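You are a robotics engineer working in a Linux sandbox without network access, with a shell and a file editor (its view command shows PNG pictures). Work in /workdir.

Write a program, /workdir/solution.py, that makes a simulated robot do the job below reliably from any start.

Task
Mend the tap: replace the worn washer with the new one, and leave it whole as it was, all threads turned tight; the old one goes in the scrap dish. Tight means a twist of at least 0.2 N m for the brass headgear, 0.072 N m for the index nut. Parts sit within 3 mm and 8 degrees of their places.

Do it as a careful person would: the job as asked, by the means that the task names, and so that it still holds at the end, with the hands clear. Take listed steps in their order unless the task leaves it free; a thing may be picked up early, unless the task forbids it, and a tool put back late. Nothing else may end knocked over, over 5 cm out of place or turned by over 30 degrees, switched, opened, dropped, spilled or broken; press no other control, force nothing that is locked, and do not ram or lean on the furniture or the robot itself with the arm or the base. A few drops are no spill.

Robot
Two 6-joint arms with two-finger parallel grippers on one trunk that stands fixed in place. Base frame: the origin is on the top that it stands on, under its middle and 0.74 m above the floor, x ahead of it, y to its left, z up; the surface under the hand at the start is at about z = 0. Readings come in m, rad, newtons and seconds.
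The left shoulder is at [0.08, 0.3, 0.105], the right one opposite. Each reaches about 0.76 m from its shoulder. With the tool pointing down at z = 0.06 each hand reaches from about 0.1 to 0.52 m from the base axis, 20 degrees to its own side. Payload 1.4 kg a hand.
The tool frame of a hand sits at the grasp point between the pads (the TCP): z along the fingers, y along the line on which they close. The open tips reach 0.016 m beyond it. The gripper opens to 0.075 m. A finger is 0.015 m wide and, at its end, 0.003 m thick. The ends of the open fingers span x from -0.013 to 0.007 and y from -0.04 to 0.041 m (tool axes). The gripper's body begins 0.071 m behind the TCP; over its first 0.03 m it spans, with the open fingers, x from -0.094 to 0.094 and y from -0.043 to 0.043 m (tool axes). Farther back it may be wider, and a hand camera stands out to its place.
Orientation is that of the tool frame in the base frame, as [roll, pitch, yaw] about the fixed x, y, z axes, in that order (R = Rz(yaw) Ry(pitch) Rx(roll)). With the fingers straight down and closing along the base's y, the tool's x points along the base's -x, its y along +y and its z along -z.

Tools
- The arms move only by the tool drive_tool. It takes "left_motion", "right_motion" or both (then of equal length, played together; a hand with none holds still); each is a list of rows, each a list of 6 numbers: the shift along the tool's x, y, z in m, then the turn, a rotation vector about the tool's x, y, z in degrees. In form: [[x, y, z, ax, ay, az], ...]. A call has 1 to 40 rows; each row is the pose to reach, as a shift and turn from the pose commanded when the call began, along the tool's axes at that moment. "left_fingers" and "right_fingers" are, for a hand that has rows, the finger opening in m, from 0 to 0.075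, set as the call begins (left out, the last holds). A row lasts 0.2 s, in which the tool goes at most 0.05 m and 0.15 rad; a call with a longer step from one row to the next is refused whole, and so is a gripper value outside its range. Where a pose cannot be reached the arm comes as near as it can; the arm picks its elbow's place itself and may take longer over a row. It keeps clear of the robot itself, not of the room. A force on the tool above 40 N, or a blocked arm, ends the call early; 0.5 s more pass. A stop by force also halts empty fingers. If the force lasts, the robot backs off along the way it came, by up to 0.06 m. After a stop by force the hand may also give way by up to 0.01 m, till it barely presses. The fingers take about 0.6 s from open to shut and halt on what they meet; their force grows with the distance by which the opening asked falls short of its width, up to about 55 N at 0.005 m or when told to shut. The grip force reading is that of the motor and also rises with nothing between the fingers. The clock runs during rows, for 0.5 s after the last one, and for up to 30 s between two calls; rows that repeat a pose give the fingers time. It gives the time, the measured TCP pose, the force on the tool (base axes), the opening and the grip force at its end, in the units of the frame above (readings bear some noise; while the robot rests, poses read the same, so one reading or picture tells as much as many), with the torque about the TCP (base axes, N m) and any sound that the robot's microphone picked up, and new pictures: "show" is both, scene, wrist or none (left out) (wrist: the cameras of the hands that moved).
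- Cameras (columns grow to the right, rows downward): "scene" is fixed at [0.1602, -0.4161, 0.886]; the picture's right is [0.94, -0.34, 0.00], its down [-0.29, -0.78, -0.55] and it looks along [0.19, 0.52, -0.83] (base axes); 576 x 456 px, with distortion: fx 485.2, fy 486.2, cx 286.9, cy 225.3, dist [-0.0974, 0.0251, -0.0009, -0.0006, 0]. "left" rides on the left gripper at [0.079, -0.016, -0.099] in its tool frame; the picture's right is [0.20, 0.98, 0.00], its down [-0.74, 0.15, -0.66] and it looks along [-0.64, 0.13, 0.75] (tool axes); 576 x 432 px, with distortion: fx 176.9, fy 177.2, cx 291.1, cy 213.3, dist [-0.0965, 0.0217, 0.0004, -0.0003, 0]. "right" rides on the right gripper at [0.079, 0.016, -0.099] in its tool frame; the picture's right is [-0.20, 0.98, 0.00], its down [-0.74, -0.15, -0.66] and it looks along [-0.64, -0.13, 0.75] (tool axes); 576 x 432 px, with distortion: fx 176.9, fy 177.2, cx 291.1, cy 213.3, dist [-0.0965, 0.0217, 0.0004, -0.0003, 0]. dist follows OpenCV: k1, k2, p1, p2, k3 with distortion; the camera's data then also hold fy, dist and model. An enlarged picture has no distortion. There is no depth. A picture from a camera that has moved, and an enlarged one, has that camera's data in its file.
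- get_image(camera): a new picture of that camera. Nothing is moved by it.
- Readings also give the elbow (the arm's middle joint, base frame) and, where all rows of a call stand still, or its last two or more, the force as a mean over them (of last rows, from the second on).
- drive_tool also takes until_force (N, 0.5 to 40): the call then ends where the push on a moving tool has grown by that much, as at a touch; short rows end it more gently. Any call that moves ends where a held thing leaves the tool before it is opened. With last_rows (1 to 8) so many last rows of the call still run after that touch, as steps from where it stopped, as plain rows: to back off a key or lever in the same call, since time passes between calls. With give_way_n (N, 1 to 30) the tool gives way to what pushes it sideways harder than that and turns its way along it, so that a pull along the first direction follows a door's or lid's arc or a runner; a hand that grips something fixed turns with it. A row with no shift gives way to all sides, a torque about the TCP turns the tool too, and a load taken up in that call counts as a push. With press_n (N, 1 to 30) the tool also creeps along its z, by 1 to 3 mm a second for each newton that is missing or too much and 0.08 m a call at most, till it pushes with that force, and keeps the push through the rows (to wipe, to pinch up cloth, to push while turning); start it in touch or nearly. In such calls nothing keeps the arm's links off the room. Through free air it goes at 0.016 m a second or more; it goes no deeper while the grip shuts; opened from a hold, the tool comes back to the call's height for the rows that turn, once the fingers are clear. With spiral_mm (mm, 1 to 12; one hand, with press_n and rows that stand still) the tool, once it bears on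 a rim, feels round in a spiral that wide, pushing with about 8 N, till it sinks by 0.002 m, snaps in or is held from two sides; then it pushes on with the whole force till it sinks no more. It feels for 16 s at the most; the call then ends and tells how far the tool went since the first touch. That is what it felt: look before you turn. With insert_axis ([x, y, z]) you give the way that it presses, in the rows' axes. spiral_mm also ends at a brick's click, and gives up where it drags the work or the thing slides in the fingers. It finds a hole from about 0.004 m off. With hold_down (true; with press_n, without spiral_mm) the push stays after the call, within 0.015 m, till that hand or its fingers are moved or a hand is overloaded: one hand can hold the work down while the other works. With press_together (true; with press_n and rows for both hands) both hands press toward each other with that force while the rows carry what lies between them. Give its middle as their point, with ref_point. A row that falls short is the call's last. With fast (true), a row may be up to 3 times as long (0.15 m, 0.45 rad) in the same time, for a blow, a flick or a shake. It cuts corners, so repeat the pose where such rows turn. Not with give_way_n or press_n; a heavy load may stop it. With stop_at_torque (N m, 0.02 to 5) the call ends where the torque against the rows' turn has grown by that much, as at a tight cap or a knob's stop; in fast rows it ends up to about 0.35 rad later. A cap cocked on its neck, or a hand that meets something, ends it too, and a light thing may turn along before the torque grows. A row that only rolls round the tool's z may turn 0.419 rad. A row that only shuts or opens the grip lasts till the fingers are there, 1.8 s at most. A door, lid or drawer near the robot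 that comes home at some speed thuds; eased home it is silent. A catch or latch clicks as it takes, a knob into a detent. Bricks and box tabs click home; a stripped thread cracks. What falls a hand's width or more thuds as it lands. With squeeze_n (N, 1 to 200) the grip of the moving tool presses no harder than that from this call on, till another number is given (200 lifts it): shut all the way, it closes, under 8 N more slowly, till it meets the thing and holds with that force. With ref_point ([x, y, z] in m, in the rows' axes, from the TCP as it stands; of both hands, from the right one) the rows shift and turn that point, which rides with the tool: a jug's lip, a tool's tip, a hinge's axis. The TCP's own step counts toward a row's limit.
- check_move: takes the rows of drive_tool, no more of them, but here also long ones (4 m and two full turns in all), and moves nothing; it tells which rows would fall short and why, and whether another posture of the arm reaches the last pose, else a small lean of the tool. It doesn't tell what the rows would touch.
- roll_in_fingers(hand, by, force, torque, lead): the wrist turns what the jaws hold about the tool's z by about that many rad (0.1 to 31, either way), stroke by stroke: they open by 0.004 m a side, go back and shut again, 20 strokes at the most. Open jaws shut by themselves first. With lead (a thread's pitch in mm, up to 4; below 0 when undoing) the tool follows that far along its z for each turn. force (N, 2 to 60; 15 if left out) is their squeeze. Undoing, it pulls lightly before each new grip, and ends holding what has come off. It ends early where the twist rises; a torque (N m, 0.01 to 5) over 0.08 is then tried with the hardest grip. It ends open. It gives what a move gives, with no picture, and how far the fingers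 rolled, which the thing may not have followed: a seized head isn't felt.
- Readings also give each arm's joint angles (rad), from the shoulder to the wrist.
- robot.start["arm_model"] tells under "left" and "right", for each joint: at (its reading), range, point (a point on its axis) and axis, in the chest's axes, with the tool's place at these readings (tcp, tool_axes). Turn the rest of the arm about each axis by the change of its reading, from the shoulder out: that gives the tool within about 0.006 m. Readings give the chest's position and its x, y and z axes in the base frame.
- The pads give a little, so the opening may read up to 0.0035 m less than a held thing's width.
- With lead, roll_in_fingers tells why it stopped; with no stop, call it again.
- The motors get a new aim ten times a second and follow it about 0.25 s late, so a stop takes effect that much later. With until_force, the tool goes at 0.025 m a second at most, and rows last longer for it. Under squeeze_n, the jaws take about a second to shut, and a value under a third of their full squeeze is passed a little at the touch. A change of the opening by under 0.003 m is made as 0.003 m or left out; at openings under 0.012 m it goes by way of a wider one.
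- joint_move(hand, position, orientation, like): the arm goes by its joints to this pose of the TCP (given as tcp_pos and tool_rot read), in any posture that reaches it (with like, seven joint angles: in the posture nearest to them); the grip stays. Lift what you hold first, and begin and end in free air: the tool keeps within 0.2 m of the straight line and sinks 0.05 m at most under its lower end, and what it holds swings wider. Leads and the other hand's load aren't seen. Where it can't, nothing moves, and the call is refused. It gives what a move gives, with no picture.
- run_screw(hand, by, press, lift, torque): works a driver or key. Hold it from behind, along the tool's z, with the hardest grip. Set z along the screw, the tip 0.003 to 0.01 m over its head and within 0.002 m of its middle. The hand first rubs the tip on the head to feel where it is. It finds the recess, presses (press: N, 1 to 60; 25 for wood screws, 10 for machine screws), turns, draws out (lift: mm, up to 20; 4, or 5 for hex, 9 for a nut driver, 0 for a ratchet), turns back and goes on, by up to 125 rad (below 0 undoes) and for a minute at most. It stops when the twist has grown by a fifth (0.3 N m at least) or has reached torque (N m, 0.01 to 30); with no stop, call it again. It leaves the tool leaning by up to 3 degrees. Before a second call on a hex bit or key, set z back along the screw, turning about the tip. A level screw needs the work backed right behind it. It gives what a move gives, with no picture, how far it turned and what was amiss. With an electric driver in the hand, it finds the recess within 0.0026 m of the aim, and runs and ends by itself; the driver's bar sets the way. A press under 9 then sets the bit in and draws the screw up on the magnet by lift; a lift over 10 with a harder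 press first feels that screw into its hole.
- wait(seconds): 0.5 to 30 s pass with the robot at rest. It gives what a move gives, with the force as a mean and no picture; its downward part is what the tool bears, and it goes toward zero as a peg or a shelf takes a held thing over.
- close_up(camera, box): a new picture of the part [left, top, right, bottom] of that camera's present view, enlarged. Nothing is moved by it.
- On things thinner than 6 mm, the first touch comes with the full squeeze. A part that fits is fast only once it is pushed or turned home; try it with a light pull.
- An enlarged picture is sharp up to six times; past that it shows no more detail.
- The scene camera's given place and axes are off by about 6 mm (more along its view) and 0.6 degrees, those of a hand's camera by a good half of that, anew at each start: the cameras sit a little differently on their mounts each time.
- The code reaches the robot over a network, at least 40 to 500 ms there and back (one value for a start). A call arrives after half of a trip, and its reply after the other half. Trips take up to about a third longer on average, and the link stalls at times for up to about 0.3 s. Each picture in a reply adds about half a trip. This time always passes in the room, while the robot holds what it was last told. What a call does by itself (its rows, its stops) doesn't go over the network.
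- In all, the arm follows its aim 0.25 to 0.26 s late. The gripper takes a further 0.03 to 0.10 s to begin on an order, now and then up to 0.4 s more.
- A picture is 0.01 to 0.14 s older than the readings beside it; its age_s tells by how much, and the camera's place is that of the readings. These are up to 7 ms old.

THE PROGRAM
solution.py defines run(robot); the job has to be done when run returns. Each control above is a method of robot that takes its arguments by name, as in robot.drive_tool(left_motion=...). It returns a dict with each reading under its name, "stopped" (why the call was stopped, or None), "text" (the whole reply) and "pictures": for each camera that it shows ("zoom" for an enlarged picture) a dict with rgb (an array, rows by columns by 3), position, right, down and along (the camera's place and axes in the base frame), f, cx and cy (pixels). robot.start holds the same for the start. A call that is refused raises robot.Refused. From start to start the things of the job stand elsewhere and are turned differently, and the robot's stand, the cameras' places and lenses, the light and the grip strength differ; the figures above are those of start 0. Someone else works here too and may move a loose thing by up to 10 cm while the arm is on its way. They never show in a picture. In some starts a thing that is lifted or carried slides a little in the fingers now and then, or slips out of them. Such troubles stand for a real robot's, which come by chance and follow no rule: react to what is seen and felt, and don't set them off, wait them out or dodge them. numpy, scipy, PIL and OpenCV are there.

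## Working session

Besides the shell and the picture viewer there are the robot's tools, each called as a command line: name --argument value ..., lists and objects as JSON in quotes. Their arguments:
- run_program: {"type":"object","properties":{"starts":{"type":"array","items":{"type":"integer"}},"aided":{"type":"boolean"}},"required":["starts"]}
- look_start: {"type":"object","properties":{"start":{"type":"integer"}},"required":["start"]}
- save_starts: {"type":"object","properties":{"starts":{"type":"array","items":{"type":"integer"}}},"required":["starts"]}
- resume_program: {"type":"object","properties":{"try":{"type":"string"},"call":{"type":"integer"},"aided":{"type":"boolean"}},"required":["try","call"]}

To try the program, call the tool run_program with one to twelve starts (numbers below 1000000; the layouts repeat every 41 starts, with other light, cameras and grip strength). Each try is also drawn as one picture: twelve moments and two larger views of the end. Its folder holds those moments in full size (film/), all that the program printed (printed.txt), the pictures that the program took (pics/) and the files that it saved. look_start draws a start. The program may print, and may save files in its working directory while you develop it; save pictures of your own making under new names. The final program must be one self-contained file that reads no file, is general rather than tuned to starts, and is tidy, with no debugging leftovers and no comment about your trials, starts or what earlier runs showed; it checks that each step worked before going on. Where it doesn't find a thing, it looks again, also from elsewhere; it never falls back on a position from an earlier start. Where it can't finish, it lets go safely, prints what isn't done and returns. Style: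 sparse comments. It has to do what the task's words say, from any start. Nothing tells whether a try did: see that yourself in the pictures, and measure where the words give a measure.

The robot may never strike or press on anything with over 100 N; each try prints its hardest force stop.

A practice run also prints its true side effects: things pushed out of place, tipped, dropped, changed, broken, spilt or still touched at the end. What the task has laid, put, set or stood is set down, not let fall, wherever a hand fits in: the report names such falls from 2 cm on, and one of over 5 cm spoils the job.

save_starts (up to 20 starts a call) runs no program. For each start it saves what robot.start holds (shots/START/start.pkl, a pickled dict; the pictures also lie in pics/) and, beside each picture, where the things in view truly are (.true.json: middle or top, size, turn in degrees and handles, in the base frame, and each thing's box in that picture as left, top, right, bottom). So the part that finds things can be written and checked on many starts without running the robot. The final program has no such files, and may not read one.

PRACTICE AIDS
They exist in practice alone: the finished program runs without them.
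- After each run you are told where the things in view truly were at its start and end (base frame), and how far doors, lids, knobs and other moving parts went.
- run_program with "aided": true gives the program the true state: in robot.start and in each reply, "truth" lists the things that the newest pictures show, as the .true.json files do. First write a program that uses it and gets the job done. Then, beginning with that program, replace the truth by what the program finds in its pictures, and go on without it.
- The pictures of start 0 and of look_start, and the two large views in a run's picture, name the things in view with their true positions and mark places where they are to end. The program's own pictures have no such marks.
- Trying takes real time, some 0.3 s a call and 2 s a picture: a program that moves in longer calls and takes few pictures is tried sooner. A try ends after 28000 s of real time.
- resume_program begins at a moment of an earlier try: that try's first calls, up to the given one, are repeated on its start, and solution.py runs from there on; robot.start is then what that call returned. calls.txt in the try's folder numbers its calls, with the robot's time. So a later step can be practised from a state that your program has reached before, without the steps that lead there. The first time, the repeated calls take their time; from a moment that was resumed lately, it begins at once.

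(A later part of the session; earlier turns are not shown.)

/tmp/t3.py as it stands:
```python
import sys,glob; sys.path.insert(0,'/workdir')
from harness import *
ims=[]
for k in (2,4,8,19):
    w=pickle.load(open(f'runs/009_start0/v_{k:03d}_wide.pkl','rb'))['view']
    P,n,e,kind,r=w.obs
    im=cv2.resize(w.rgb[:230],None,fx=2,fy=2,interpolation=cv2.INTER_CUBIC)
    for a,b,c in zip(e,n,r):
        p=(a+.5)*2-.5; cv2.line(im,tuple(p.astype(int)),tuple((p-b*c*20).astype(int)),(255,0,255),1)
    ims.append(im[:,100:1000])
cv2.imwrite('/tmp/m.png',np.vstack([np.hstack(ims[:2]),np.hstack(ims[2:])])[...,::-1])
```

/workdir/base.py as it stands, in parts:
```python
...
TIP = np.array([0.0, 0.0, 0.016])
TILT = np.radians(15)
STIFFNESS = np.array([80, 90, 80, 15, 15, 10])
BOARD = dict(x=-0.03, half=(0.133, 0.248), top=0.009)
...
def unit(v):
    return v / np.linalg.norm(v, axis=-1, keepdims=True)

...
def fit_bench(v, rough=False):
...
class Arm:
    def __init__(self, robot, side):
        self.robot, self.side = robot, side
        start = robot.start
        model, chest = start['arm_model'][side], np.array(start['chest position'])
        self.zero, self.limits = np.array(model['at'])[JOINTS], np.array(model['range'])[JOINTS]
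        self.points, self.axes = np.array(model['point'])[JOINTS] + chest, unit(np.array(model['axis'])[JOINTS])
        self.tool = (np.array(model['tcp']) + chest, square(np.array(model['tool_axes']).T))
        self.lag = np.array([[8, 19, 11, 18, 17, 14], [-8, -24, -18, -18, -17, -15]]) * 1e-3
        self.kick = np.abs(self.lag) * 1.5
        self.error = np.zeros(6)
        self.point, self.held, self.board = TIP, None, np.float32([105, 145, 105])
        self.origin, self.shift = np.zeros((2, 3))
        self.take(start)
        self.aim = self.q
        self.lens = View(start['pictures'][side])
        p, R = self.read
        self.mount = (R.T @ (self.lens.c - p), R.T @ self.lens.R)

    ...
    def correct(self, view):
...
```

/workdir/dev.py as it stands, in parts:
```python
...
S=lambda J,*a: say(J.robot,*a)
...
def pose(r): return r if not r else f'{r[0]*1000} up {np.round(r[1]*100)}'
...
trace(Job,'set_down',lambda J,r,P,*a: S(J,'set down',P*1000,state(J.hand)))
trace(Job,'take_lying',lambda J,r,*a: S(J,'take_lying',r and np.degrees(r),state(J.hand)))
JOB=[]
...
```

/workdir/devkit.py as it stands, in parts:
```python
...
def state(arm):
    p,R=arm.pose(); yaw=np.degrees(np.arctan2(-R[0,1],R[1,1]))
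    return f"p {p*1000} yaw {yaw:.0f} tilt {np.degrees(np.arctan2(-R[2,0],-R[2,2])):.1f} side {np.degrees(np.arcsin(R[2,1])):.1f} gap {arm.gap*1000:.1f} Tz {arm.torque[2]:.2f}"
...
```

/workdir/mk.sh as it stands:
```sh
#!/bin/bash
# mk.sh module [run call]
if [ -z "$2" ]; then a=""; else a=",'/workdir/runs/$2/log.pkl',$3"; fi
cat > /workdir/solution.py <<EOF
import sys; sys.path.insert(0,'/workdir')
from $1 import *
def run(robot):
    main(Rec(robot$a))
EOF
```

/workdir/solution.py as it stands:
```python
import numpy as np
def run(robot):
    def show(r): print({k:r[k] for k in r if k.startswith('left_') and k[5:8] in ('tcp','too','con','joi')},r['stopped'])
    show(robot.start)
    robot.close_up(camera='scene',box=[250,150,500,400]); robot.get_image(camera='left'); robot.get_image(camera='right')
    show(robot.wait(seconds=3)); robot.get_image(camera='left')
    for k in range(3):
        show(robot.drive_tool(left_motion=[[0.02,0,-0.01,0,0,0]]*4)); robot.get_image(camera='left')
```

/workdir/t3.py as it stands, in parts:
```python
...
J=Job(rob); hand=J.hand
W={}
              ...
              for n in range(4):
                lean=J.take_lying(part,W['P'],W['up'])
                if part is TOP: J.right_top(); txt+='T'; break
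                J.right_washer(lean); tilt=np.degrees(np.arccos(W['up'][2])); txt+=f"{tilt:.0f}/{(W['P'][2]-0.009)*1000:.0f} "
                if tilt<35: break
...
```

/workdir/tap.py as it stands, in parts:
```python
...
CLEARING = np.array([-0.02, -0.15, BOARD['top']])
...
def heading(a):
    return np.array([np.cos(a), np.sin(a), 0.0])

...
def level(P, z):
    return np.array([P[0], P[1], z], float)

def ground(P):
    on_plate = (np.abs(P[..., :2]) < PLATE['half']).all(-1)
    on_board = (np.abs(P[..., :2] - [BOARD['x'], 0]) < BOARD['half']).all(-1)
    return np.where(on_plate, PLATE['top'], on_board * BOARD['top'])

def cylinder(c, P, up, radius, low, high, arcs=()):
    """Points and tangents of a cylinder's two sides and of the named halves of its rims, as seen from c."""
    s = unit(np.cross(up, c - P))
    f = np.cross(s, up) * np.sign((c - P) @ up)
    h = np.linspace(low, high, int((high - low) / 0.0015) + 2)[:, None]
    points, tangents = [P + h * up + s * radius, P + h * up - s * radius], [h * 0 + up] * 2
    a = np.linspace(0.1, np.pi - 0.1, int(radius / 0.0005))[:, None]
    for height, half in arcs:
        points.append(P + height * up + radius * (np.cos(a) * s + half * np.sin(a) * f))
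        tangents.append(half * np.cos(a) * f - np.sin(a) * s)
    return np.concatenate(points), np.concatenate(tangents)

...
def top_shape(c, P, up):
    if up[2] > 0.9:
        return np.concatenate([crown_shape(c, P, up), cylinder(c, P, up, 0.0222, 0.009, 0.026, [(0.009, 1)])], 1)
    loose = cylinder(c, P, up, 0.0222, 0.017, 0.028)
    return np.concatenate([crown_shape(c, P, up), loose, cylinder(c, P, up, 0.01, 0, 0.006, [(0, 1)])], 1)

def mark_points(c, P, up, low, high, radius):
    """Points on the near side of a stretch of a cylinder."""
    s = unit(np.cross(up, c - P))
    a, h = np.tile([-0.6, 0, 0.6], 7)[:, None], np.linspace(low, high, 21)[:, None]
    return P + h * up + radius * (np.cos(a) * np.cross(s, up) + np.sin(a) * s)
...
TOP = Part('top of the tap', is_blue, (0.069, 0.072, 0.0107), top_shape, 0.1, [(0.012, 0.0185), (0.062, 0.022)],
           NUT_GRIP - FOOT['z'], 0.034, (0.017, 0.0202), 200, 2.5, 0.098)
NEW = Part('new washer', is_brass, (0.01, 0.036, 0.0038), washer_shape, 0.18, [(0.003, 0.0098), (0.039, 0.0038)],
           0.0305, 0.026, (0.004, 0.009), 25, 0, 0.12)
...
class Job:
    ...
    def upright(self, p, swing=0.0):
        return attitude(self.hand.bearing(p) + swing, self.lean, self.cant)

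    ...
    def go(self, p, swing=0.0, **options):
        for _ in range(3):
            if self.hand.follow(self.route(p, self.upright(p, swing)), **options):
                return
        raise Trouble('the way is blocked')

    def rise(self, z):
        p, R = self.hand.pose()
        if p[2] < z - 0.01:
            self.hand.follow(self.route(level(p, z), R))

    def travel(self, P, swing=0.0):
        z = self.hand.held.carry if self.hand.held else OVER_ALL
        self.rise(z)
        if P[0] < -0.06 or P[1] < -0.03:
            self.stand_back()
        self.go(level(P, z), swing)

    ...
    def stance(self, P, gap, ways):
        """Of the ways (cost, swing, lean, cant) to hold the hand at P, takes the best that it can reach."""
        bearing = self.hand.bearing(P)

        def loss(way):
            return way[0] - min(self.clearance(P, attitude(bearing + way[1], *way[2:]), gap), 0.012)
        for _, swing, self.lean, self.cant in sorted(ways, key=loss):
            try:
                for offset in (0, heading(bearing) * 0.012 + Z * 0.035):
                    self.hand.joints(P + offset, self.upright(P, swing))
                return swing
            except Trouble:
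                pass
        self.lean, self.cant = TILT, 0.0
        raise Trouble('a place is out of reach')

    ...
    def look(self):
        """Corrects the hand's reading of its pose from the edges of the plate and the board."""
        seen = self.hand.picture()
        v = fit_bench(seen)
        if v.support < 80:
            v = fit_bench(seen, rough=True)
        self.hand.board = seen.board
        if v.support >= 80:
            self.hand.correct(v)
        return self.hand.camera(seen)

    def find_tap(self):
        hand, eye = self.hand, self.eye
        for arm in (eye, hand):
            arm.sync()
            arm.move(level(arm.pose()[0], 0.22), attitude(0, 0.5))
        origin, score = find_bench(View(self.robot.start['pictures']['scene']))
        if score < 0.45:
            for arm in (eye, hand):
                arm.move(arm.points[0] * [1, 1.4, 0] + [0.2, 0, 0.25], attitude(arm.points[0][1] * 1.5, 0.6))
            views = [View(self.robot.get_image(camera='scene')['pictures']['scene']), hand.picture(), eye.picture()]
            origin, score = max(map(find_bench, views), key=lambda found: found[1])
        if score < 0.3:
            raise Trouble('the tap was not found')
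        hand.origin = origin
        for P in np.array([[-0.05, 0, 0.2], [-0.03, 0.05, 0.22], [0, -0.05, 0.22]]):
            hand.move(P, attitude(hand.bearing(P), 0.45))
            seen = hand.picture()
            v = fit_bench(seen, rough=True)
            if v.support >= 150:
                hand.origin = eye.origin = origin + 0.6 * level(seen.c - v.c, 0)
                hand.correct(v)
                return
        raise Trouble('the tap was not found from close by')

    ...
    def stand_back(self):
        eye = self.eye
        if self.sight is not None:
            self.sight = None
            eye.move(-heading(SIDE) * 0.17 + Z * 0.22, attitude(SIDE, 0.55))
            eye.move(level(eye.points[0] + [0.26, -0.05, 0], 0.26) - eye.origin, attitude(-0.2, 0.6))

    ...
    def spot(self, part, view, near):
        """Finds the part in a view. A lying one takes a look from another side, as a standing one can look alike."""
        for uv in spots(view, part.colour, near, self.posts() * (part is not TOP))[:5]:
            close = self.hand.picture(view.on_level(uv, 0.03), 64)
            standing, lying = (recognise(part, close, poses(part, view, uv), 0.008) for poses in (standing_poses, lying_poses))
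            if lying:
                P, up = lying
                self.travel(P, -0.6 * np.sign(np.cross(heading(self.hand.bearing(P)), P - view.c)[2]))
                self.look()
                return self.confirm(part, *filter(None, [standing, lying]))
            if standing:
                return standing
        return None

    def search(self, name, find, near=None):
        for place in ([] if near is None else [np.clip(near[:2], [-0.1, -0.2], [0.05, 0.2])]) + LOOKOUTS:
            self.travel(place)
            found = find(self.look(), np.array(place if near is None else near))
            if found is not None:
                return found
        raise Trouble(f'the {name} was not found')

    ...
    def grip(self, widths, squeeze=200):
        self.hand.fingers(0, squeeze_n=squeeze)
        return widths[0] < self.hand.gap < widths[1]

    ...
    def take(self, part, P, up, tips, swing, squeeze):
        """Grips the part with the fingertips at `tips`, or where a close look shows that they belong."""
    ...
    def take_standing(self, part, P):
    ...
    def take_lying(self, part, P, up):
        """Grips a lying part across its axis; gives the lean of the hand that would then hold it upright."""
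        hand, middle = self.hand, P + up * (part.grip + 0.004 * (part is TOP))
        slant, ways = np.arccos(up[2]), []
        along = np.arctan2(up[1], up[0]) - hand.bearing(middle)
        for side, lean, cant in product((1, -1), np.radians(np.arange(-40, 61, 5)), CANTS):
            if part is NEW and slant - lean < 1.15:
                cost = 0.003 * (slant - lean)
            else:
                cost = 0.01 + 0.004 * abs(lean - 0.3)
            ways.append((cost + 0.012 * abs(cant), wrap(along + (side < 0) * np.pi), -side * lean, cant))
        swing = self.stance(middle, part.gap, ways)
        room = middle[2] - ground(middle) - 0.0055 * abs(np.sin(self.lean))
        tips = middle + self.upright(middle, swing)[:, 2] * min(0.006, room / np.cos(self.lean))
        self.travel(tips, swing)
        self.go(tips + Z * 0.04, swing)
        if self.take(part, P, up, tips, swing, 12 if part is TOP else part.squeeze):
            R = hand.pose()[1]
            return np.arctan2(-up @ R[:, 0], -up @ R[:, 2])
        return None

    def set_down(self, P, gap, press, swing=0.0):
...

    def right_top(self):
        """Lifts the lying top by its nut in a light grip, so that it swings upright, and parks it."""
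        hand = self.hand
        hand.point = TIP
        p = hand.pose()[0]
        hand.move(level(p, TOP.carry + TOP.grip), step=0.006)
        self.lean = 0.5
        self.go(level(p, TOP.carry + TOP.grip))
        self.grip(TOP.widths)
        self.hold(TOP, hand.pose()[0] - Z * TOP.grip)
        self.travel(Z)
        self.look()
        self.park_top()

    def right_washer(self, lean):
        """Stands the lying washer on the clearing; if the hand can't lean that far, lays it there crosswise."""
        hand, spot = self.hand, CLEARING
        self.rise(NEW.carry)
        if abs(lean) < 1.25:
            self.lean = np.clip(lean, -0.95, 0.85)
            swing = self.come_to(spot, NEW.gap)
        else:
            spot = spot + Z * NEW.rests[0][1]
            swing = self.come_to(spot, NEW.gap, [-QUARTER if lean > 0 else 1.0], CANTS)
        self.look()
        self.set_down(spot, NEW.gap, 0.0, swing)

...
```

```bash
cd /workdir && python - <<'E'
s=open('base.py').read()
s=s.replace("""        self.points, self.axes = np.array(model['point'])""","""        self.limits[2, 0] = LEAST_BEND
        self.points, self.axes = np.array(model['point'])""")
s=s.replace("STIFFNESS = ","LEAST_BEND = 0.58  # of the elbow: near full stretch the hand strays from its readings\nSTIFFNESS = ")
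open('base.py','w').write(s)
s=open('tap.py').read()
s=s.replace('''        v = fit_bench(seen)
        if v.support < 80:
            v = fit_bench(seen, rough=True)
        self.hand.board = seen.board
        if v.support >= 80:
            self.hand.correct(v)
        return''','''        for rough, least in [(False, 80), (True, 150)]:
            v = fit_bench(seen, rough)
            if v.support >= least:
                self.hand.correct(v)
                break
        self.hand.board = seen.board
        return''')
s=s.replace('''        if v.support >= 80:
            eye.correct(v)''','''        if v.support >= 150:
            eye.correct(v)''')
s=s.replace('''                self.travel(P, -0.6 * np.sign''','''                self.travel(over_board(P), -0.6 * np.sign''')
s=s.replace("[np.clip(near[:2], [-0.1, -0.2], [0.05, 0.2])]","[over_board(near)]")
s=s.replace('''def cylinder(''','''def over_board(P):
    return np.clip(P[:2], [-0.1, -0.2], [0.05, 0.2])

def cylinder(''',1)
s=s.replace('''        """Grips a lying part across its axis; gives the lean of the hand that would then hold it upright."""
''','''        """Grips a lying part across its axis and, but for the worn washer, stands it up."""
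        self.stand_back()
''')
s=s.replace('''        if self.take(part, P, up, tips, swing, 12 if part is TOP else part.squeeze):
            R = hand.pose()[1]
            return np.arctan2(-up @ R[:, 0], -up @ R[:, 2])
        return None
''','''        if not self.take(part, P, up, tips, swing, 15 if part is TOP else part.squeeze):
            return
        if part is TOP:
            self.right_top(up, swing)
        elif part is NEW:
            self.right_washer(up)
''')
a=s.index('    def right_top'); b=s.index('        self.grip(TOP.widths)\n        self.hold')
s=s[:a]+'''    def right_top(self, up, swing):
        """Raises the top in an arc about its foot, letting its nut pivot in the light grip, and parks it."""
        hand, lean = self.hand, self.lean
        foot = hand.pose()[0] + level(up, 0) * 0.01
        hand.point = TIP
        for share in (0.25, 0.5, 0.75, 1):
            self.lean = lean + (0.4 - lean) * share
            self.go(level(foot, ground(foot) + 0.012 * (1 - share)) + unit(up + (Z - up) * share) * TOP.grip, swing)
'''+s[b:]
s=s.replace('''    def right_washer(self, lean):''','''    def right_washer(self, up):''')
s=s.replace('''        hand, spot = self.hand, CLEARING
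        self.rise(NEW.carry)
''','''        spot, R = CLEARING, self.hand.pose()[1]
        lean = np.arctan2(-up @ R[:, 0], -up @ R[:, 2])
        self.rise(NEW.carry)
''')
s=s.replace('''        if up[2] > 0.9:
            return self.take_standing(part, P)
        self.stand_back()
        lean = self.take_lying(part, P, up)
        if lean is not None and part is TOP:
            self.right_top()
        elif lean is not None and part is NEW:
            self.right_washer(lean)
''','''        return self.take_standing(part, P) if up[2] > 0.9 else self.take_lying(part, P, up)
''')
open('tap.py','w').write(s)
s=open('dev.py').read()
s=s.replace("S(J,'take_lying',r and np.degrees(r),state(J.hand))","S(J,'take_lying',state(J.hand))")
open('dev.py','w').write(s)
s=open('t3.py').read()
s=s.replace("""                lean=J.take_lying(part,W['P'],W['up'])
                if part is TOP: J.right_top(); txt+='T'; break
                J.right_washer(lean); tilt""","""                J.take_lying(part,W['P'],W['up'])
                if part is TOP: txt+='T'; break
                tilt""")
open('t3.py','w').write(s)
E
sed -n '/def take_lying/,/def carry(/p' tap.py; timeout 550 python t3.py
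```

```text
    def take_lying(self, part, P, up):
        """Grips a lying part across its axis and, but for the worn washer, stands it up."""
        self.stand_back()
        hand, middle = self.hand, P + up * (part.grip + 0.004 * (part is TOP))
        slant, ways = np.arccos(up[2]), []
        along = np.arctan2(up[1], up[0]) - hand.bearing(middle)
        for side, lean, cant in product((1, -1), np.radians(np.arange(-40, 61, 5)), CANTS):
            if part is NEW and slant - lean < 1.15:
                cost = 0.003 * (slant - lean)
            else:
                cost = 0.01 + 0.004 * abs(lean - 0.3)
            ways.append((cost + 0.012 * abs(cant), wrap(along + (side < 0) * np.pi), -side * lean, cant))
        swing = self.stance(middle, part.gap, ways)
        room = middle[2] - ground(middle) - 0.0055 * abs(np.sin(self.lean))
        tips = middle + self.upright(middle, swing)[:, 2] * min(0.006, room / np.cos(self.lean))
        self.travel(tips, swing)
        self.go(tips + Z * 0.04, swing)
        if not self.take(part, P, up, tips, swing, 15 if part is TOP else part.squeeze):
            return
        if part is TOP:
            self.right_top(up, swing)
        elif part is NEW:
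            self.right_washer(up)

    def set_down(self, P, gap, press, swing=0.0):
        hand = self.hand
        p, R = hand.above(P, self.upright(P, swing), 0.008)
        hand.move(p, R, step=0.015)
        hand.trim(p, 0.001, 0.002)
        hand.lower(P[2] - press)
        self.last_seen[hand.held.name] = P
        self.let_go(gap)

    def right_top(self, up, swing):
        """Raises the top in an arc about its foot, letting its nut pivot in the light grip, and parks it."""
        hand, lean = self.hand, self.lean
        foot = hand.pose()[0] + level(up, 0) * 0.01
        hand.point = TIP
        for share in (0.25, 0.5, 0.75, 1):
            self.lean = lean + (0.4 - lean) * share
            self.go(level(foot, ground(foot) + 0.012 * (1 - share)) + unit(up + (Z - up) * share) * TOP.grip, swing)
        self.grip(TOP.widths)
        self.hold(TOP, hand.pose()[0] - Z * TOP.grip)
        self.travel(Z)
        self.look()
        self.park_top()

    def right_washer(self, up):
        """Stands the lying washer on the clearing; if the hand can't lean that far, lays it there crosswise."""
        spot, R = CLEARING, self.hand.pose()[1]
        lean = np.arctan2(-up @ R[:, 0], -up @ R[:, 2])
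        self.rise(NEW.carry)
        if abs(lean) < 1.25:
            self.lean = np.clip(lean, -0.95, 0.85)
            swing = self.come_to(spot, NEW.gap)
        else:
            spot = spot + Z * NEW.rests[0][1]
            swing = self.come_to(spot, NEW.gap, [-QUARTER if lean > 0 else 1.0], CANTS)
        self.look()
        self.set_down(spot, NEW.gap, 0.0, swing)

    def fetch(self, part):
        """Finds the part, in the tap or wherever else it stands or lies, and tries to take it up."""
        near = self.last_seen.get(part.name)
        if near is not None and off_axis(near) < 0.04:
            z = self.nut_height() if part is TOP else None
            if z is not None:
                return self.unscrew(z)
            if part is WORN and self.seated(part):
                return self.draw_worn()
        P, up = self.search(part.name, lambda view, near: self.spot(part, view, near), near)
        self.last_seen[part.name] = P
        return self.take_standing(part, P) if up[2] > 0.9 else self.take_lying(part, P, up)

    def carry(self, part, deliver, arrived, first=None):
origin (0.375, 0.1, 0)
new 0.06 -0.22 100/10 2/-0  c16|100/10 2/-0  c-2|15/0  c23|5/0  c9|5/-0  c19|5/-0  c20|5/-0  c12|100/10 2/-0  c-2
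new -0.08 -0.15 100/10 2/-0  c16|100/10 2/-0  c16|11/0  c19|99/10 0/0  c14|5/0  c19|0/-0  c17|11/-0  c24|100/10 2/-0  c16
new 0.0 -0.055 98/10 2/-0  c12|99/10 2/-0  c15|100/10 2/-0  c13|99/10 0/0  c9|98/10 0/0  c12|1/0  c14|6/-0  c17|95/10 2/-0  c14
top 0.04 0.055 T c13|T c7|T c7|T c15|T c11|T c6|T c9|T c17
top 0.09 0.04 T c17|T c12|T c20|T c24|T c14|T c13|T c14|T c24
top -0.04 0.06 T c12|T c14|T c15|T c9|T c11|T c14|T c17|T c7
origin (0.325, 0.1, 0)
new 0.06 -0.22 100/10 2/-0  c22|100/10 2/-0  c22|6/0  c14|10/0  c23|5/-0  c19|5/-0  c19|3/-0  c14|100/10 2/-0  c22
new -0.08 -0.15 100/10 2/-0  c22|100/10 2/-0  c22|6/0  c24|99/10 Xtake_ly>take>reach c14|5/0  c19|0/-0  c17|1/-0  c25|100/10 2/-0  c22
new 0.0 -0.055 98/10 6/-0  c11|99/10 11/0  c12|100/10 2/-0  c15|99/10 Xtake_ly>take>reach c9|98/10 0/-0  c12|5/0  c15|1/-0  c17|100/10 2/-0  c9
top 0.04 0.055 T c14|T c8|T c8|T c13|T c12|T c6|T c9|T c15
top 0.09 0.04 T c21|T c12|T c16|T c25|T c14|T c13|T c14|T c25
top -0.04 0.06 T c10|T c13|T c15|T c9|T c10|T c15|T c11|T c10
origin (0.375, 0.2, 0)
new 0.06 -0.22 100/10 11/0  c21|100/10 11/0  c19|5/-0  c22|10/-0  c23|5/0  c19|5/0  c19|2/0  c16|100/10 11/0  c19
new -0.08 -0.15 100/10 11/0  c24|100/10 11/0  c24|11/-0  c19|6/-0  c18|0/-0  c16|0/0  c17|0/0  c23|100/10 11/0  c24
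new 0.0 -0.055 99/10 1/0  c12|100/10 6/0  c14|100/10 11/0  c14|99/10 0/0  c11|10/-0  c6|2/-0  c10|0/0  c20|100/10 6/0  c11
top 0.04 0.055 T c12|T c5|T c7|T c17|T c4|T c10|T c13|T c11
top 0.09 0.04 T c15|T c12|T c22|T c22|T c13|T c16|T c16|T c22
top -0.04 0.06 T c16|T c15|T c12|T c11|T c15|T c12|T c15|T c9
origin (0.325, 0.2, 0)
new 0.06 -0.22 100/10 1/-0  c25|100/10 1/-0  c25|2/0  c22|10/0  c23|5/0  c19|5/-0  c19|2/-0  c25|100/10 1/-0  c25
new -0.08 -0.15 100/10 1/-0  c25|16/0  c23|11/0  c19|11/0  c19|5/0  c19|0/0  c31|0/0  c23|16/-0  c23
new 0.0 -0.055 99/10 0/0  c12|99/10 0/0  c13|100/10 1/-0  c12|99/10 0/0  c11|10/0  c4|0/0  c14|0/0  c20|100/10 1/-0  c11
top 0.04 0.055 T c14|T c5|T c7|T c16|T c6|T c9|T c13|T c11
top 0.09 0.04 T c17|T c12|T c22|T c22|T c13|T c17|T c16|T c22
top -0.04 0.06 T c14|T c16|T c13|T c8|T c14|T c12|T c15|T c9
```

```bash
cd /workdir && python - <<'E'
s=open('tap.py').read()
s=s.replace("for offset in (0, heading(bearing) * 0.012 + Z * 0.035):","for offset in (0, heading(bearing) * 0.012 + Z * 0.035, -(heading(bearing) + Z) * 0.008):")
open('tap.py','w').write(s)
E
cat > scen.txt <<'E'
[["remove_washer",0.14],["fit_washer",0.05]]
[["open_tap",0.13],["fit_washer",0.3]]
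[["remove_washer",0.22],["close_tap",0.05]]
[["fit_washer",0.07],["close_tap",0.02]]
[["open_tap",0.03],["fit_washer",0.1]]
[["open_tap",0.17],["close_tap",0.12]]
E
./mk.sh dev7
```

```text
(no output)
```

run_program --starts '[58,59,60,82,83,84]' --aided true

```text
start 58: the program ran to its end; ended at 459 s after 258 calls; force stops 0; side effects: none; picture: runs/038_start58/film.png
truly, at the start (base frame, m): new washer middle [0.419, -0.112, 0.029], turned -112.0 degrees; brass headgear middle [0.375, 0.1, 0.1], turned -90.0 degrees; chrome shroud middle [0.375, 0.1, 0.086], turned -90.0 degrees; cross handle middle [0.375, 0.1, 0.121], turned -90.0 degrees; marker ring middle [0.375, 0.1, 0.129], turned -90.0 degrees; index nut middle [0.375, 0.1, 0.139], turned -90.0 degrees; tap scrap top [0.375, 0.275, 0.013], turned -90.0 degrees; red shorts middle [0.411, -0.294, 0.033], its own corners (two of the hem, then the upper outer ends) [[0.363, -0.284, 0.001], [0.369, -0.402, 0.001], [0.478, -0.414, 0.005], [0.504, -0.266, 0.003]], the middle of its top edge [0.433, -0.371, 0.001], 18% lying open; scrap dish middle [0.375, 0.275, 0.02], turned -90.0 degrees; spare tap body middle [0.358, 0.1, 0.039], turned -90.0 degrees; tap mending board middle [0.345, 0.1, 0.005], turned -90.0 degrees; teal t-shirt middle [0.419, 0.525, 0.035], its own corners (two of the hem, then the upper outer ends) [[0.338, 0.53, 0.002], [0.414, 0.548, 0.001], [0.435, 0.427, 0.001], [0.358, 0.598, 0.003]], the middle of its top edge [0.511, 0.472, 0.002], 17% lying open; tea towel middle [0.723, -0.258, 0.191], its own corners [[0.857, -0.249, 0.087], [0.612, -0.247, 0.066], [0.593, -0.27, 0.082], [0.835, -0.264, 0.065]], 10% lying open; tap leaflet middle [0.69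, 0.113, 0.133], turned -79.0 degrees
truly, at the end (base frame, m): new washer middle [0.375, 0.101, 0.065], turned -90.0 degrees; fibre seal middle [0.375, 0.1, 0.069], turned -90.0 degrees; brass headgear middle [0.375, 0.1, 0.105], turned -55.0 degrees; chrome shroud middle [0.375, 0.101, 0.092], turned -55.0 degrees; cross handle middle [0.375, 0.1, 0.126], turned -54.0 degrees; marker ring middle [0.375, 0.1, 0.135], turned -53.0 degrees; index nut middle [0.375, 0.1, 0.144], turned -51.0 degrees; worn washer middle [0.373, 0.274, 0.033], turned -62.0 degrees; tap scrap top [0.375, 0.275, 0.013], turned -90.0 degrees; spare tap body middle [0.358, 0.1, 0.039], turned -90.0 degrees; tap mending board middle [0.345, 0.1, 0.005], turned -90.0 degrees; red shorts middle [0.411, -0.294, 0.033], its own corners (two of the hem, then the upper outer ends) [[0.363, -0.284, 0.001], [0.369, -0.402, 0.001], [0.478, -0.414, 0.004], [0.504, -0.266, 0.003]], the middle of its top edge [0.433, -0.371, 0.001], 18% lying open; scrap dish middle [0.375, 0.275, 0.02], turned -90.0 degrees; tap leaflet middle [0.69, 0.113, 0.133], turned -79.0 degrees; tea towel middle [0.723, -0.258, 0.191], its own corners [[0.857, -0.249, 0.087], [0.612, -0.247, 0.066], [0.593, -0.27, 0.082], [0.835, -0.264, 0.065]], 10% lying open
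plan [['open_tap', 0.17], ['close_tap', 0.12]]
LOST top of the tap at call 81
LOST top of the tap at call 195
Stopped, as the test is over. Not done: screw the top back in; tighten both threads

start 59: the program ran to its end; ended at 457 s after 253 calls; force stops 0; side effects: none; picture: runs/038_start59/film.png
truly, at the start (base frame, m): new washer middle [0.395, -0.006, 0.029], turned -170.0 degrees; brass headgear middle [0.375, 0.15, 0.1], turned -90.0 degrees; chrome shroud middle [0.375, 0.15, 0.086], turned -90.0 degrees; cross handle middle [0.375, 0.15, 0.121], turned -90.0 degrees; marker ring middle [0.375, 0.15, 0.129], turned -90.0 degrees; index nut middle [0.375, 0.15, 0.139], turned -90.0 degrees; tap scrap top [0.375, 0.325, 0.013], turned -90.0 degrees; red shorts middle [0.412, -0.245, 0.033], its own corners (two of the hem, then the upper outer ends) [[0.363, -0.234, 0.001], [0.369, -0.352, 0.001], [0.478, -0.364, 0.004], [0.504, -0.216, 0.003]], the middle of its top edge [0.433, -0.321, 0.001], 18% lying open; scrap dish middle [0.375, 0.325, 0.02], turned -90.0 degrees; spare tap body middle [0.358, 0.15, 0.039], turned -90.0 degrees; tap mending board middle [0.345, 0.15, 0.005], turned -90.0 degrees; tap leaflet middle [0.652, 0.161, 0.133], turned -89.0 degrees; teal t-shirt middle [0.419, 0.575, 0.035], its own corners (two of the hem, then the upper outer ends) [[0.338, 0.58, 0.002], [0.414, 0.598, 0.001], [0.435, 0.477, 0.001], [0.358, 0.648, 0.003]], the middle of its top edge [0.511, 0.522, 0.002], 17% lying open; tea towel middle [0.722, -0.211, 0.191], its own corners [[0.856, -0.2, 0.088], [0.611, -0.2, 0.066], [0.593, -0.222, 0.082], [0.833, -0.216, 0.065]], 10% lying open
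truly, at the end (base frame, m): new washer middle [0.375, 0.15, 0.065], turned -158.0 degrees; fibre seal middle [0.375, 0.15, 0.069], turned -90.0 degrees; brass headgear middle [0.375, 0.15, 0.105], turned -54.0 degrees; chrome shroud middle [0.375, 0.149, 0.092], turned -52.0 degrees; cross handle middle [0.375, 0.15, 0.126], turned -52.0 degrees; marker ring middle [0.375, 0.15, 0.135], turned -53.0 degrees; index nut middle [0.375, 0.15, 0.145], turned -164.0 degrees; worn washer middle [0.374, 0.325, 0.033], turned -59.0 degrees; tap scrap top [0.375, 0.325, 0.013], turned -90.0 degrees; spare tap body middle [0.358, 0.15, 0.039], turned -90.0 degrees; tap mending board middle [0.345, 0.15, 0.005], turned -90.0 degrees; scrap dish middle [0.375, 0.325, 0.02], turned -90.0 degrees; red shorts middle [0.412, -0.245, 0.033], its own corners (two of the hem, then the upper outer ends) [[0.363, -0.234, 0.001], [0.369, -0.352, 0.001], [0.478, -0.364, 0.004], [0.504, -0.216, 0.003]], the middle of its top edge [0.433, -0.321, 0.001], 18% lying open; tap leaflet middle [0.652, 0.161, 0.133], turned -89.0 degrees; tea towel middle [0.722, -0.211, 0.191], its own corners [[0.856, -0.2, 0.088], [0.611, -0.2, 0.066], [0.593, -0.222, 0.082], [0.833, -0.216, 0.065]], 10% lying open
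plan [['open_tap', 0.03], ['fit_washer', 0.1]]
LOST top of the tap at call 79
LOST new washer at call 161
Stopped, as the test is over. Not done: screw the top back in; tighten both threads

start 60: the program ran to its end; ended at 334 s after 168 calls; force stops 0; side effects: tap jumper old was dropped, not set down; picture: runs/038_start60/film.png
truly, at the start (base frame, m): new washer middle [0.362, -0.121, 0.029], turned -72.0 degrees; brass headgear middle [0.325, 0.1, 0.1], turned -90.0 degrees; chrome shroud middle [0.325, 0.1, 0.086], turned -90.0 degrees; cross handle middle [0.325, 0.1, 0.121], turned -90.0 degrees; marker ring middle [0.325, 0.1, 0.129], turned -90.0 degrees; index nut middle [0.325, 0.1, 0.139], turned -90.0 degrees; tap scrap top [0.325, 0.275, 0.013], turned -90.0 degrees; red shorts middle [0.362, -0.295, 0.033], its own corners (two of the hem, then the upper outer ends) [[0.313, -0.284, 0.001], [0.319, -0.402, 0.001], [0.428, -0.414, 0.004], [0.454, -0.266, 0.003]], the middle of its top edge [0.383, -0.371, 0.001], 18% lying open; scrap dish middle [0.325, 0.275, 0.02], turned -90.0 degrees; spare tap body middle [0.308, 0.1, 0.039], turned -90.0 degrees; tap mending board middle [0.295, 0.1, 0.005], turned -90.0 degrees; teal t-shirt middle [0.369, 0.525, 0.035], its own corners (two of the hem, then the upper outer ends) [[0.288, 0.53, 0.002], [0.364, 0.548, 0.001], [0.385, 0.427, 0.001], [0.308, 0.598, 0.003]], the middle of its top edge [0.461, 0.472, 0.002], 17% lying open; tap leaflet middle [0.61, 0.109, 0.133], turned -91.0 degrees; tea towel middle [0.672, -0.261, 0.191], its own corners [[0.806, -0.25, 0.088], [0.561, -0.25, 0.066], [0.543, -0.272, 0.082], [0.783, -0.266, 0.065]], 10% lying open; tea towel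 middle [0.734, -0.259, -0.104], its own corners [[0.877, -0.249, -0.205], [0.611, -0.246, -0.229], [0.592, -0.265, -0.205], [0.863, -0.268, -0.225]], 10% lying open
truly, at the end (base frame, m): new washer middle [0.362, -0.121, 0.029], turned -72.0 degrees; fibre seal middle [0.326, 0.1, 0.069], turned -90.0 degrees; brass headgear middle [0.37, 0.154, 0.064], turned -13.0 degrees; chrome shroud middle [0.37, 0.154, 0.051], turned -13.0 degrees; cross handle middle [0.37, 0.154, 0.085], turned -11.0 degrees; marker ring middle [0.37, 0.154, 0.093], turned -11.0 degrees; index nut middle [0.37, 0.154, 0.103], turned -9.0 degrees; worn washer middle [0.366, 0.201, 0.016], turned 34.0 degrees; tap scrap top [0.325, 0.276, 0.013], turned -90.0 degrees; spare tap body middle [0.308, 0.1, 0.039], turned -90.0 degrees; tap mending board middle [0.295, 0.1, 0.005], turned -90.0 degrees; tap leaflet middle [0.61, 0.109, 0.133], turned -91.0 degrees; red shorts middle [0.362, -0.295, 0.033], its own corners (two of the hem, then the upper outer ends) [[0.313, -0.284, 0.001], [0.319, -0.402, 0.001], [0.428, -0.414, 0.004], [0.454, -0.266, 0.003]], the middle of its top edge [0.383, -0.371, 0.001], 18% lying open; scrap dish middle [0.325, 0.276, 0.02], turned -90.0 degrees; tea towel middle [0.672, -0.261, 0.191], its own corners [[0.806, -0.25, 0.088], [0.561, -0.25, 0.066], [0.543, -0.272, 0.082], [0.783, -0.266, 0.065]], 10% lying open
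plan [['remove_washer', 0.22], ['close_tap', 0.05]]
LOST worn washer at call 99
Stopped, as the worn washer was not found. Not done: put the worn washer in the scrap dish; fit the new washer; screw the top back in; tighten both threads

start 82: the program ran to its end; ended at 464 s after 278 calls; force stops 0; side effects: none; picture: runs/038_start82/film.png
truly, at the start (base frame, m): new washer middle [0.433, -0.032, 0.029], turned -34.0 degrees; chrome shroud middle [0.375, 0.1, 0.086], turned -90.0 degrees; cross handle middle [0.375, 0.1, 0.121], turned -90.0 degrees; marker ring middle [0.375, 0.1, 0.129], turned -90.0 degrees; index nut middle [0.375, 0.1, 0.139], turned -90.0 degrees; tap scrap top [0.375, 0.275, 0.013], turned -90.0 degrees; red shorts middle [0.411, -0.294, 0.033], its own corners (two of the hem, then the upper outer ends) [[0.363, -0.284, 0.001], [0.369, -0.402, 0.001], [0.478, -0.414, 0.005], [0.504, -0.266, 0.003]], the middle of its top edge [0.433, -0.371, 0.001], 18% lying open; scrap dish middle [0.375, 0.275, 0.02], turned -90.0 degrees; spare tap body middle [0.358, 0.1, 0.039], turned -90.0 degrees; tap mending board middle [0.345, 0.1, 0.005], turned -90.0 degrees; teal t-shirt middle [0.419, 0.525, 0.035], its own corners (two of the hem, then the upper outer ends) [[0.338, 0.53, 0.002], [0.414, 0.548, 0.001], [0.435, 0.427, 0.001], [0.358, 0.598, 0.003]], the middle of its top edge [0.511, 0.472, 0.002], 17% lying open; tea towel middle [0.722, -0.261, 0.191], its own corners [[0.856, -0.25, 0.088], [0.611, -0.25, 0.066], [0.593, -0.272, 0.082], [0.833, -0.266, 0.065]], 10% lying open; tap leaflet middle [0.673, 0.097, 0.133], turned -91.0 degrees; tea towel middle [0.784, -0.259, -0.104], its own corners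 [[0.927, -0.249, -0.205], [0.661, -0.246, -0.229], [0.642, -0.265, -0.205], [0.913, -0.268, -0.225]], 10% lying open
truly, at the end (base frame, m): new washer middle [0.464, -0.054, 0.016], turned 115.0 degrees; fibre seal middle [0.375, 0.1, 0.069], turned -90.0 degrees; chrome shroud middle [0.416, 0.151, 0.051], turned -15.0 degrees; cross handle middle [0.416, 0.151, 0.085], turned -13.0 degrees; marker ring middle [0.416, 0.151, 0.093], turned -13.0 degrees; index nut middle [0.416, 0.151, 0.103], turned -11.0 degrees; worn washer middle [0.376, 0.275, 0.033], turned -61.0 degrees; tap scrap top [0.375, 0.275, 0.013], turned -90.0 degrees; red shorts middle [0.411, -0.294, 0.033], its own corners (two of the hem, then the upper outer ends) [[0.363, -0.284, 0.001], [0.369, -0.402, 0.001], [0.478, -0.414, 0.004], [0.504, -0.266, 0.003]], the middle of its top edge [0.433, -0.371, 0.001], 18% lying open; spare tap body middle [0.358, 0.1, 0.039], turned -90.0 degrees; tap leaflet middle [0.673, 0.097, 0.133], turned -91.0 degrees; tap mending board middle [0.345, 0.1, 0.005], turned -90.0 degrees; tea towel middle [0.722, -0.261, 0.191], its own corners [[0.856, -0.25, 0.088], [0.611, -0.25, 0.066], [0.593, -0.272, 0.082], [0.833, -0.266, 0.065]], 10% lying open; scrap dish middle [0.375, 0.275, 0.02], turned -90.0 degrees
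plan [['fit_washer', 0.07], ['close_tap', 0.02]]
LOST new washer at call 145
Stopped, as the new washer could not be brought to its place. Not done: fit the new washer; screw the top back in; tighten both threads

start 83: the program ran to its end; ended at 15 s after 11 calls; force stops 0; side effects: none; picture: runs/038_start83/film.png
truly, at the start (base frame, m): new washer middle [0.463, 0.051, 0.029], turned 140.0 degrees; brass headgear middle [0.375, 0.2, 0.1], turned -90.0 degrees; chrome shroud middle [0.375, 0.2, 0.086], turned -90.0 degrees; cross handle middle [0.375, 0.2, 0.121], turned -90.0 degrees; marker ring middle [0.375, 0.2, 0.129], turned -90.0 degrees; index nut middle [0.375, 0.2, 0.139], turned -90.0 degrees; tap scrap top [0.375, 0.375, 0.013], turned -90.0 degrees; red shorts middle [0.412, -0.195, 0.033], its own corners (two of the hem, then the upper outer ends) [[0.363, -0.184, 0.001], [0.369, -0.302, 0.001], [0.478, -0.314, 0.004], [0.504, -0.166, 0.003]], the middle of its top edge [0.433, -0.271, 0.001], 18% lying open; scrap dish middle [0.375, 0.375, 0.02], turned -90.0 degrees; spare tap body middle [0.358, 0.2, 0.039], turned -90.0 degrees; tap mending board middle [0.345, 0.2, 0.005], turned -90.0 degrees; tap leaflet middle [0.656, 0.23, 0.133], turned -89.0 degrees; teal t-shirt middle [0.419, 0.625, 0.035], its own corners (two of the hem, then the upper outer ends) [[0.338, 0.63, 0.002], [0.414, 0.648, 0.001], [0.435, 0.527, 0.001], [0.358, 0.698, 0.003]], the middle of its top edge [0.511, 0.572, 0.002], 17% lying open; tea towel middle [0.722, -0.161, 0.191], its own corners [[0.856, -0.15, 0.088], [0.611, -0.15, 0.066], [0.593, -0.172, 0.082], [0.833, -0.166, 0.065]], 10% lying open
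truly, at the end (base frame, m): new washer middle [0.463, 0.051, 0.029], turned 140.0 degrees; chrome shroud middle [0.375, 0.2, 0.086], turned -90.0 degrees; cross handle middle [0.375, 0.2, 0.121], turned -90.0 degrees; marker ring middle [0.375, 0.2, 0.129], turned -90.0 degrees; index nut middle [0.375, 0.2, 0.139], turned -90.0 degrees; tap scrap top [0.375, 0.375, 0.013], turned -90.0 degrees; red shorts middle [0.412, -0.195, 0.033], its own corners (two of the hem, then the upper outer ends) [[0.363, -0.184, 0.001], [0.369, -0.302, 0.001], [0.478, -0.314, 0.004], [0.504, -0.166, 0.003]], the middle of its top edge [0.433, -0.271, 0.001], 18% lying open; spare tap body middle [0.358, 0.2, 0.039], turned -90.0 degrees; tap mending board middle [0.345, 0.2, 0.005], turned -90.0 degrees; scrap dish middle [0.375, 0.375, 0.02], turned -90.0 degrees; tap leaflet middle [0.656, 0.23, 0.133], turned -89.0 degrees; tea towel middle [0.722, -0.161, 0.191], its own corners [[0.856, -0.15, 0.088], [0.611, -0.15, 0.066], [0.593, -0.172, 0.082], [0.833, -0.166, 0.065]], 10% lying open
plan [['open_tap', 0.13], ['fit_washer', 0.3]]
Stopped, as the tap was not found from close by. Not done: take the top off the tap; put the worn washer in the scrap dish; fit the new washer; screw the top back in; tighten both threads

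start 84: the program ran to its end; ended at 411 s after 223 calls; force stops 0; side effects: tap jumper old was dropped, not set down; picture: runs/038_start84/film.png
truly, at the start (base frame, m): new washer middle [0.439, -0.003, 0.029], turned -88.0 degrees; brass headgear middle [0.375, 0.2, 0.1], turned -90.0 degrees; chrome shroud middle [0.375, 0.2, 0.086], turned -90.0 degrees; cross handle middle [0.375, 0.2, 0.121], turned -90.0 degrees; marker ring middle [0.375, 0.2, 0.129], turned -90.0 degrees; index nut middle [0.375, 0.2, 0.139], turned -90.0 degrees; tap scrap top [0.375, 0.375, 0.013], turned -90.0 degrees; red shorts middle [0.412, -0.195, 0.033], its own corners (two of the hem, then the upper outer ends) [[0.363, -0.184, 0.001], [0.369, -0.302, 0.001], [0.478, -0.314, 0.004], [0.504, -0.166, 0.003]], the middle of its top edge [0.433, -0.271, 0.001], 18% lying open; scrap dish middle [0.375, 0.375, 0.02], turned -90.0 degrees; spare tap body middle [0.358, 0.2, 0.039], turned -90.0 degrees; tap mending board middle [0.345, 0.2, 0.005], turned -90.0 degrees; tap leaflet middle [0.678, 0.213, 0.133], turned -82.0 degrees; teal t-shirt middle [0.419, 0.625, 0.035], its own corners (two of the hem, then the upper outer ends) [[0.338, 0.63, 0.002], [0.414, 0.648, 0.001], [0.435, 0.527, 0.001], [0.358, 0.698, 0.003]], the middle of its top edge [0.511, 0.572, 0.002], 17% lying open; tea towel middle [0.722, -0.161, 0.191], its own corners [[0.856, -0.15, 0.088], [0.611, -0.15, 0.066], [0.593, -0.172, 0.082], [0.833, -0.166, 0.065]], 10% lying open
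truly, at the end (base frame, m): new washer middle [0.439, -0.003, 0.029], turned -88.0 degrees; fibre seal middle [0.374, 0.2, 0.069], turned -90.0 degrees; brass headgear middle [0.486, 0.216, 0.027], turned 65.0 degrees; chrome shroud middle [0.483, 0.219, 0.03], turned 106.0 degrees; cross handle middle [0.501, 0.203, 0.022], turned 64.0 degrees; marker ring middle [0.508, 0.198, 0.02], turned 64.0 degrees; index nut middle [0.515, 0.192, 0.018], turned 64.0 degrees; worn washer middle [0.371, 0.296, 0.016], turned 149.0 degrees; tap scrap top [0.37, 0.367, 0.013], turned -79.0 degrees; spare tap body middle [0.358, 0.2, 0.039], turned -90.0 degrees; tap mending board middle [0.345, 0.2, 0.005], turned -90.0 degrees; tap leaflet middle [0.678, 0.213, 0.133], turned -82.0 degrees; scrap dish middle [0.37, 0.367, 0.02], turned -79.0 degrees; red shorts middle [0.412, -0.195, 0.033], its own corners (two of the hem, then the upper outer ends) [[0.363, -0.184, 0.001], [0.369, -0.302, 0.001], [0.478, -0.314, 0.004], [0.504, -0.166, 0.003]], the middle of its top edge [0.433, -0.271, 0.001], 18% lying open
plan [['remove_washer', 0.14], ['fit_washer', 0.05]]
LOST worn washer at call 107
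Stopped, as the worn washer was not found. Not done: put the worn washer in the scrap dish; fit the new washer; screw the top back in; tighten both threads
```

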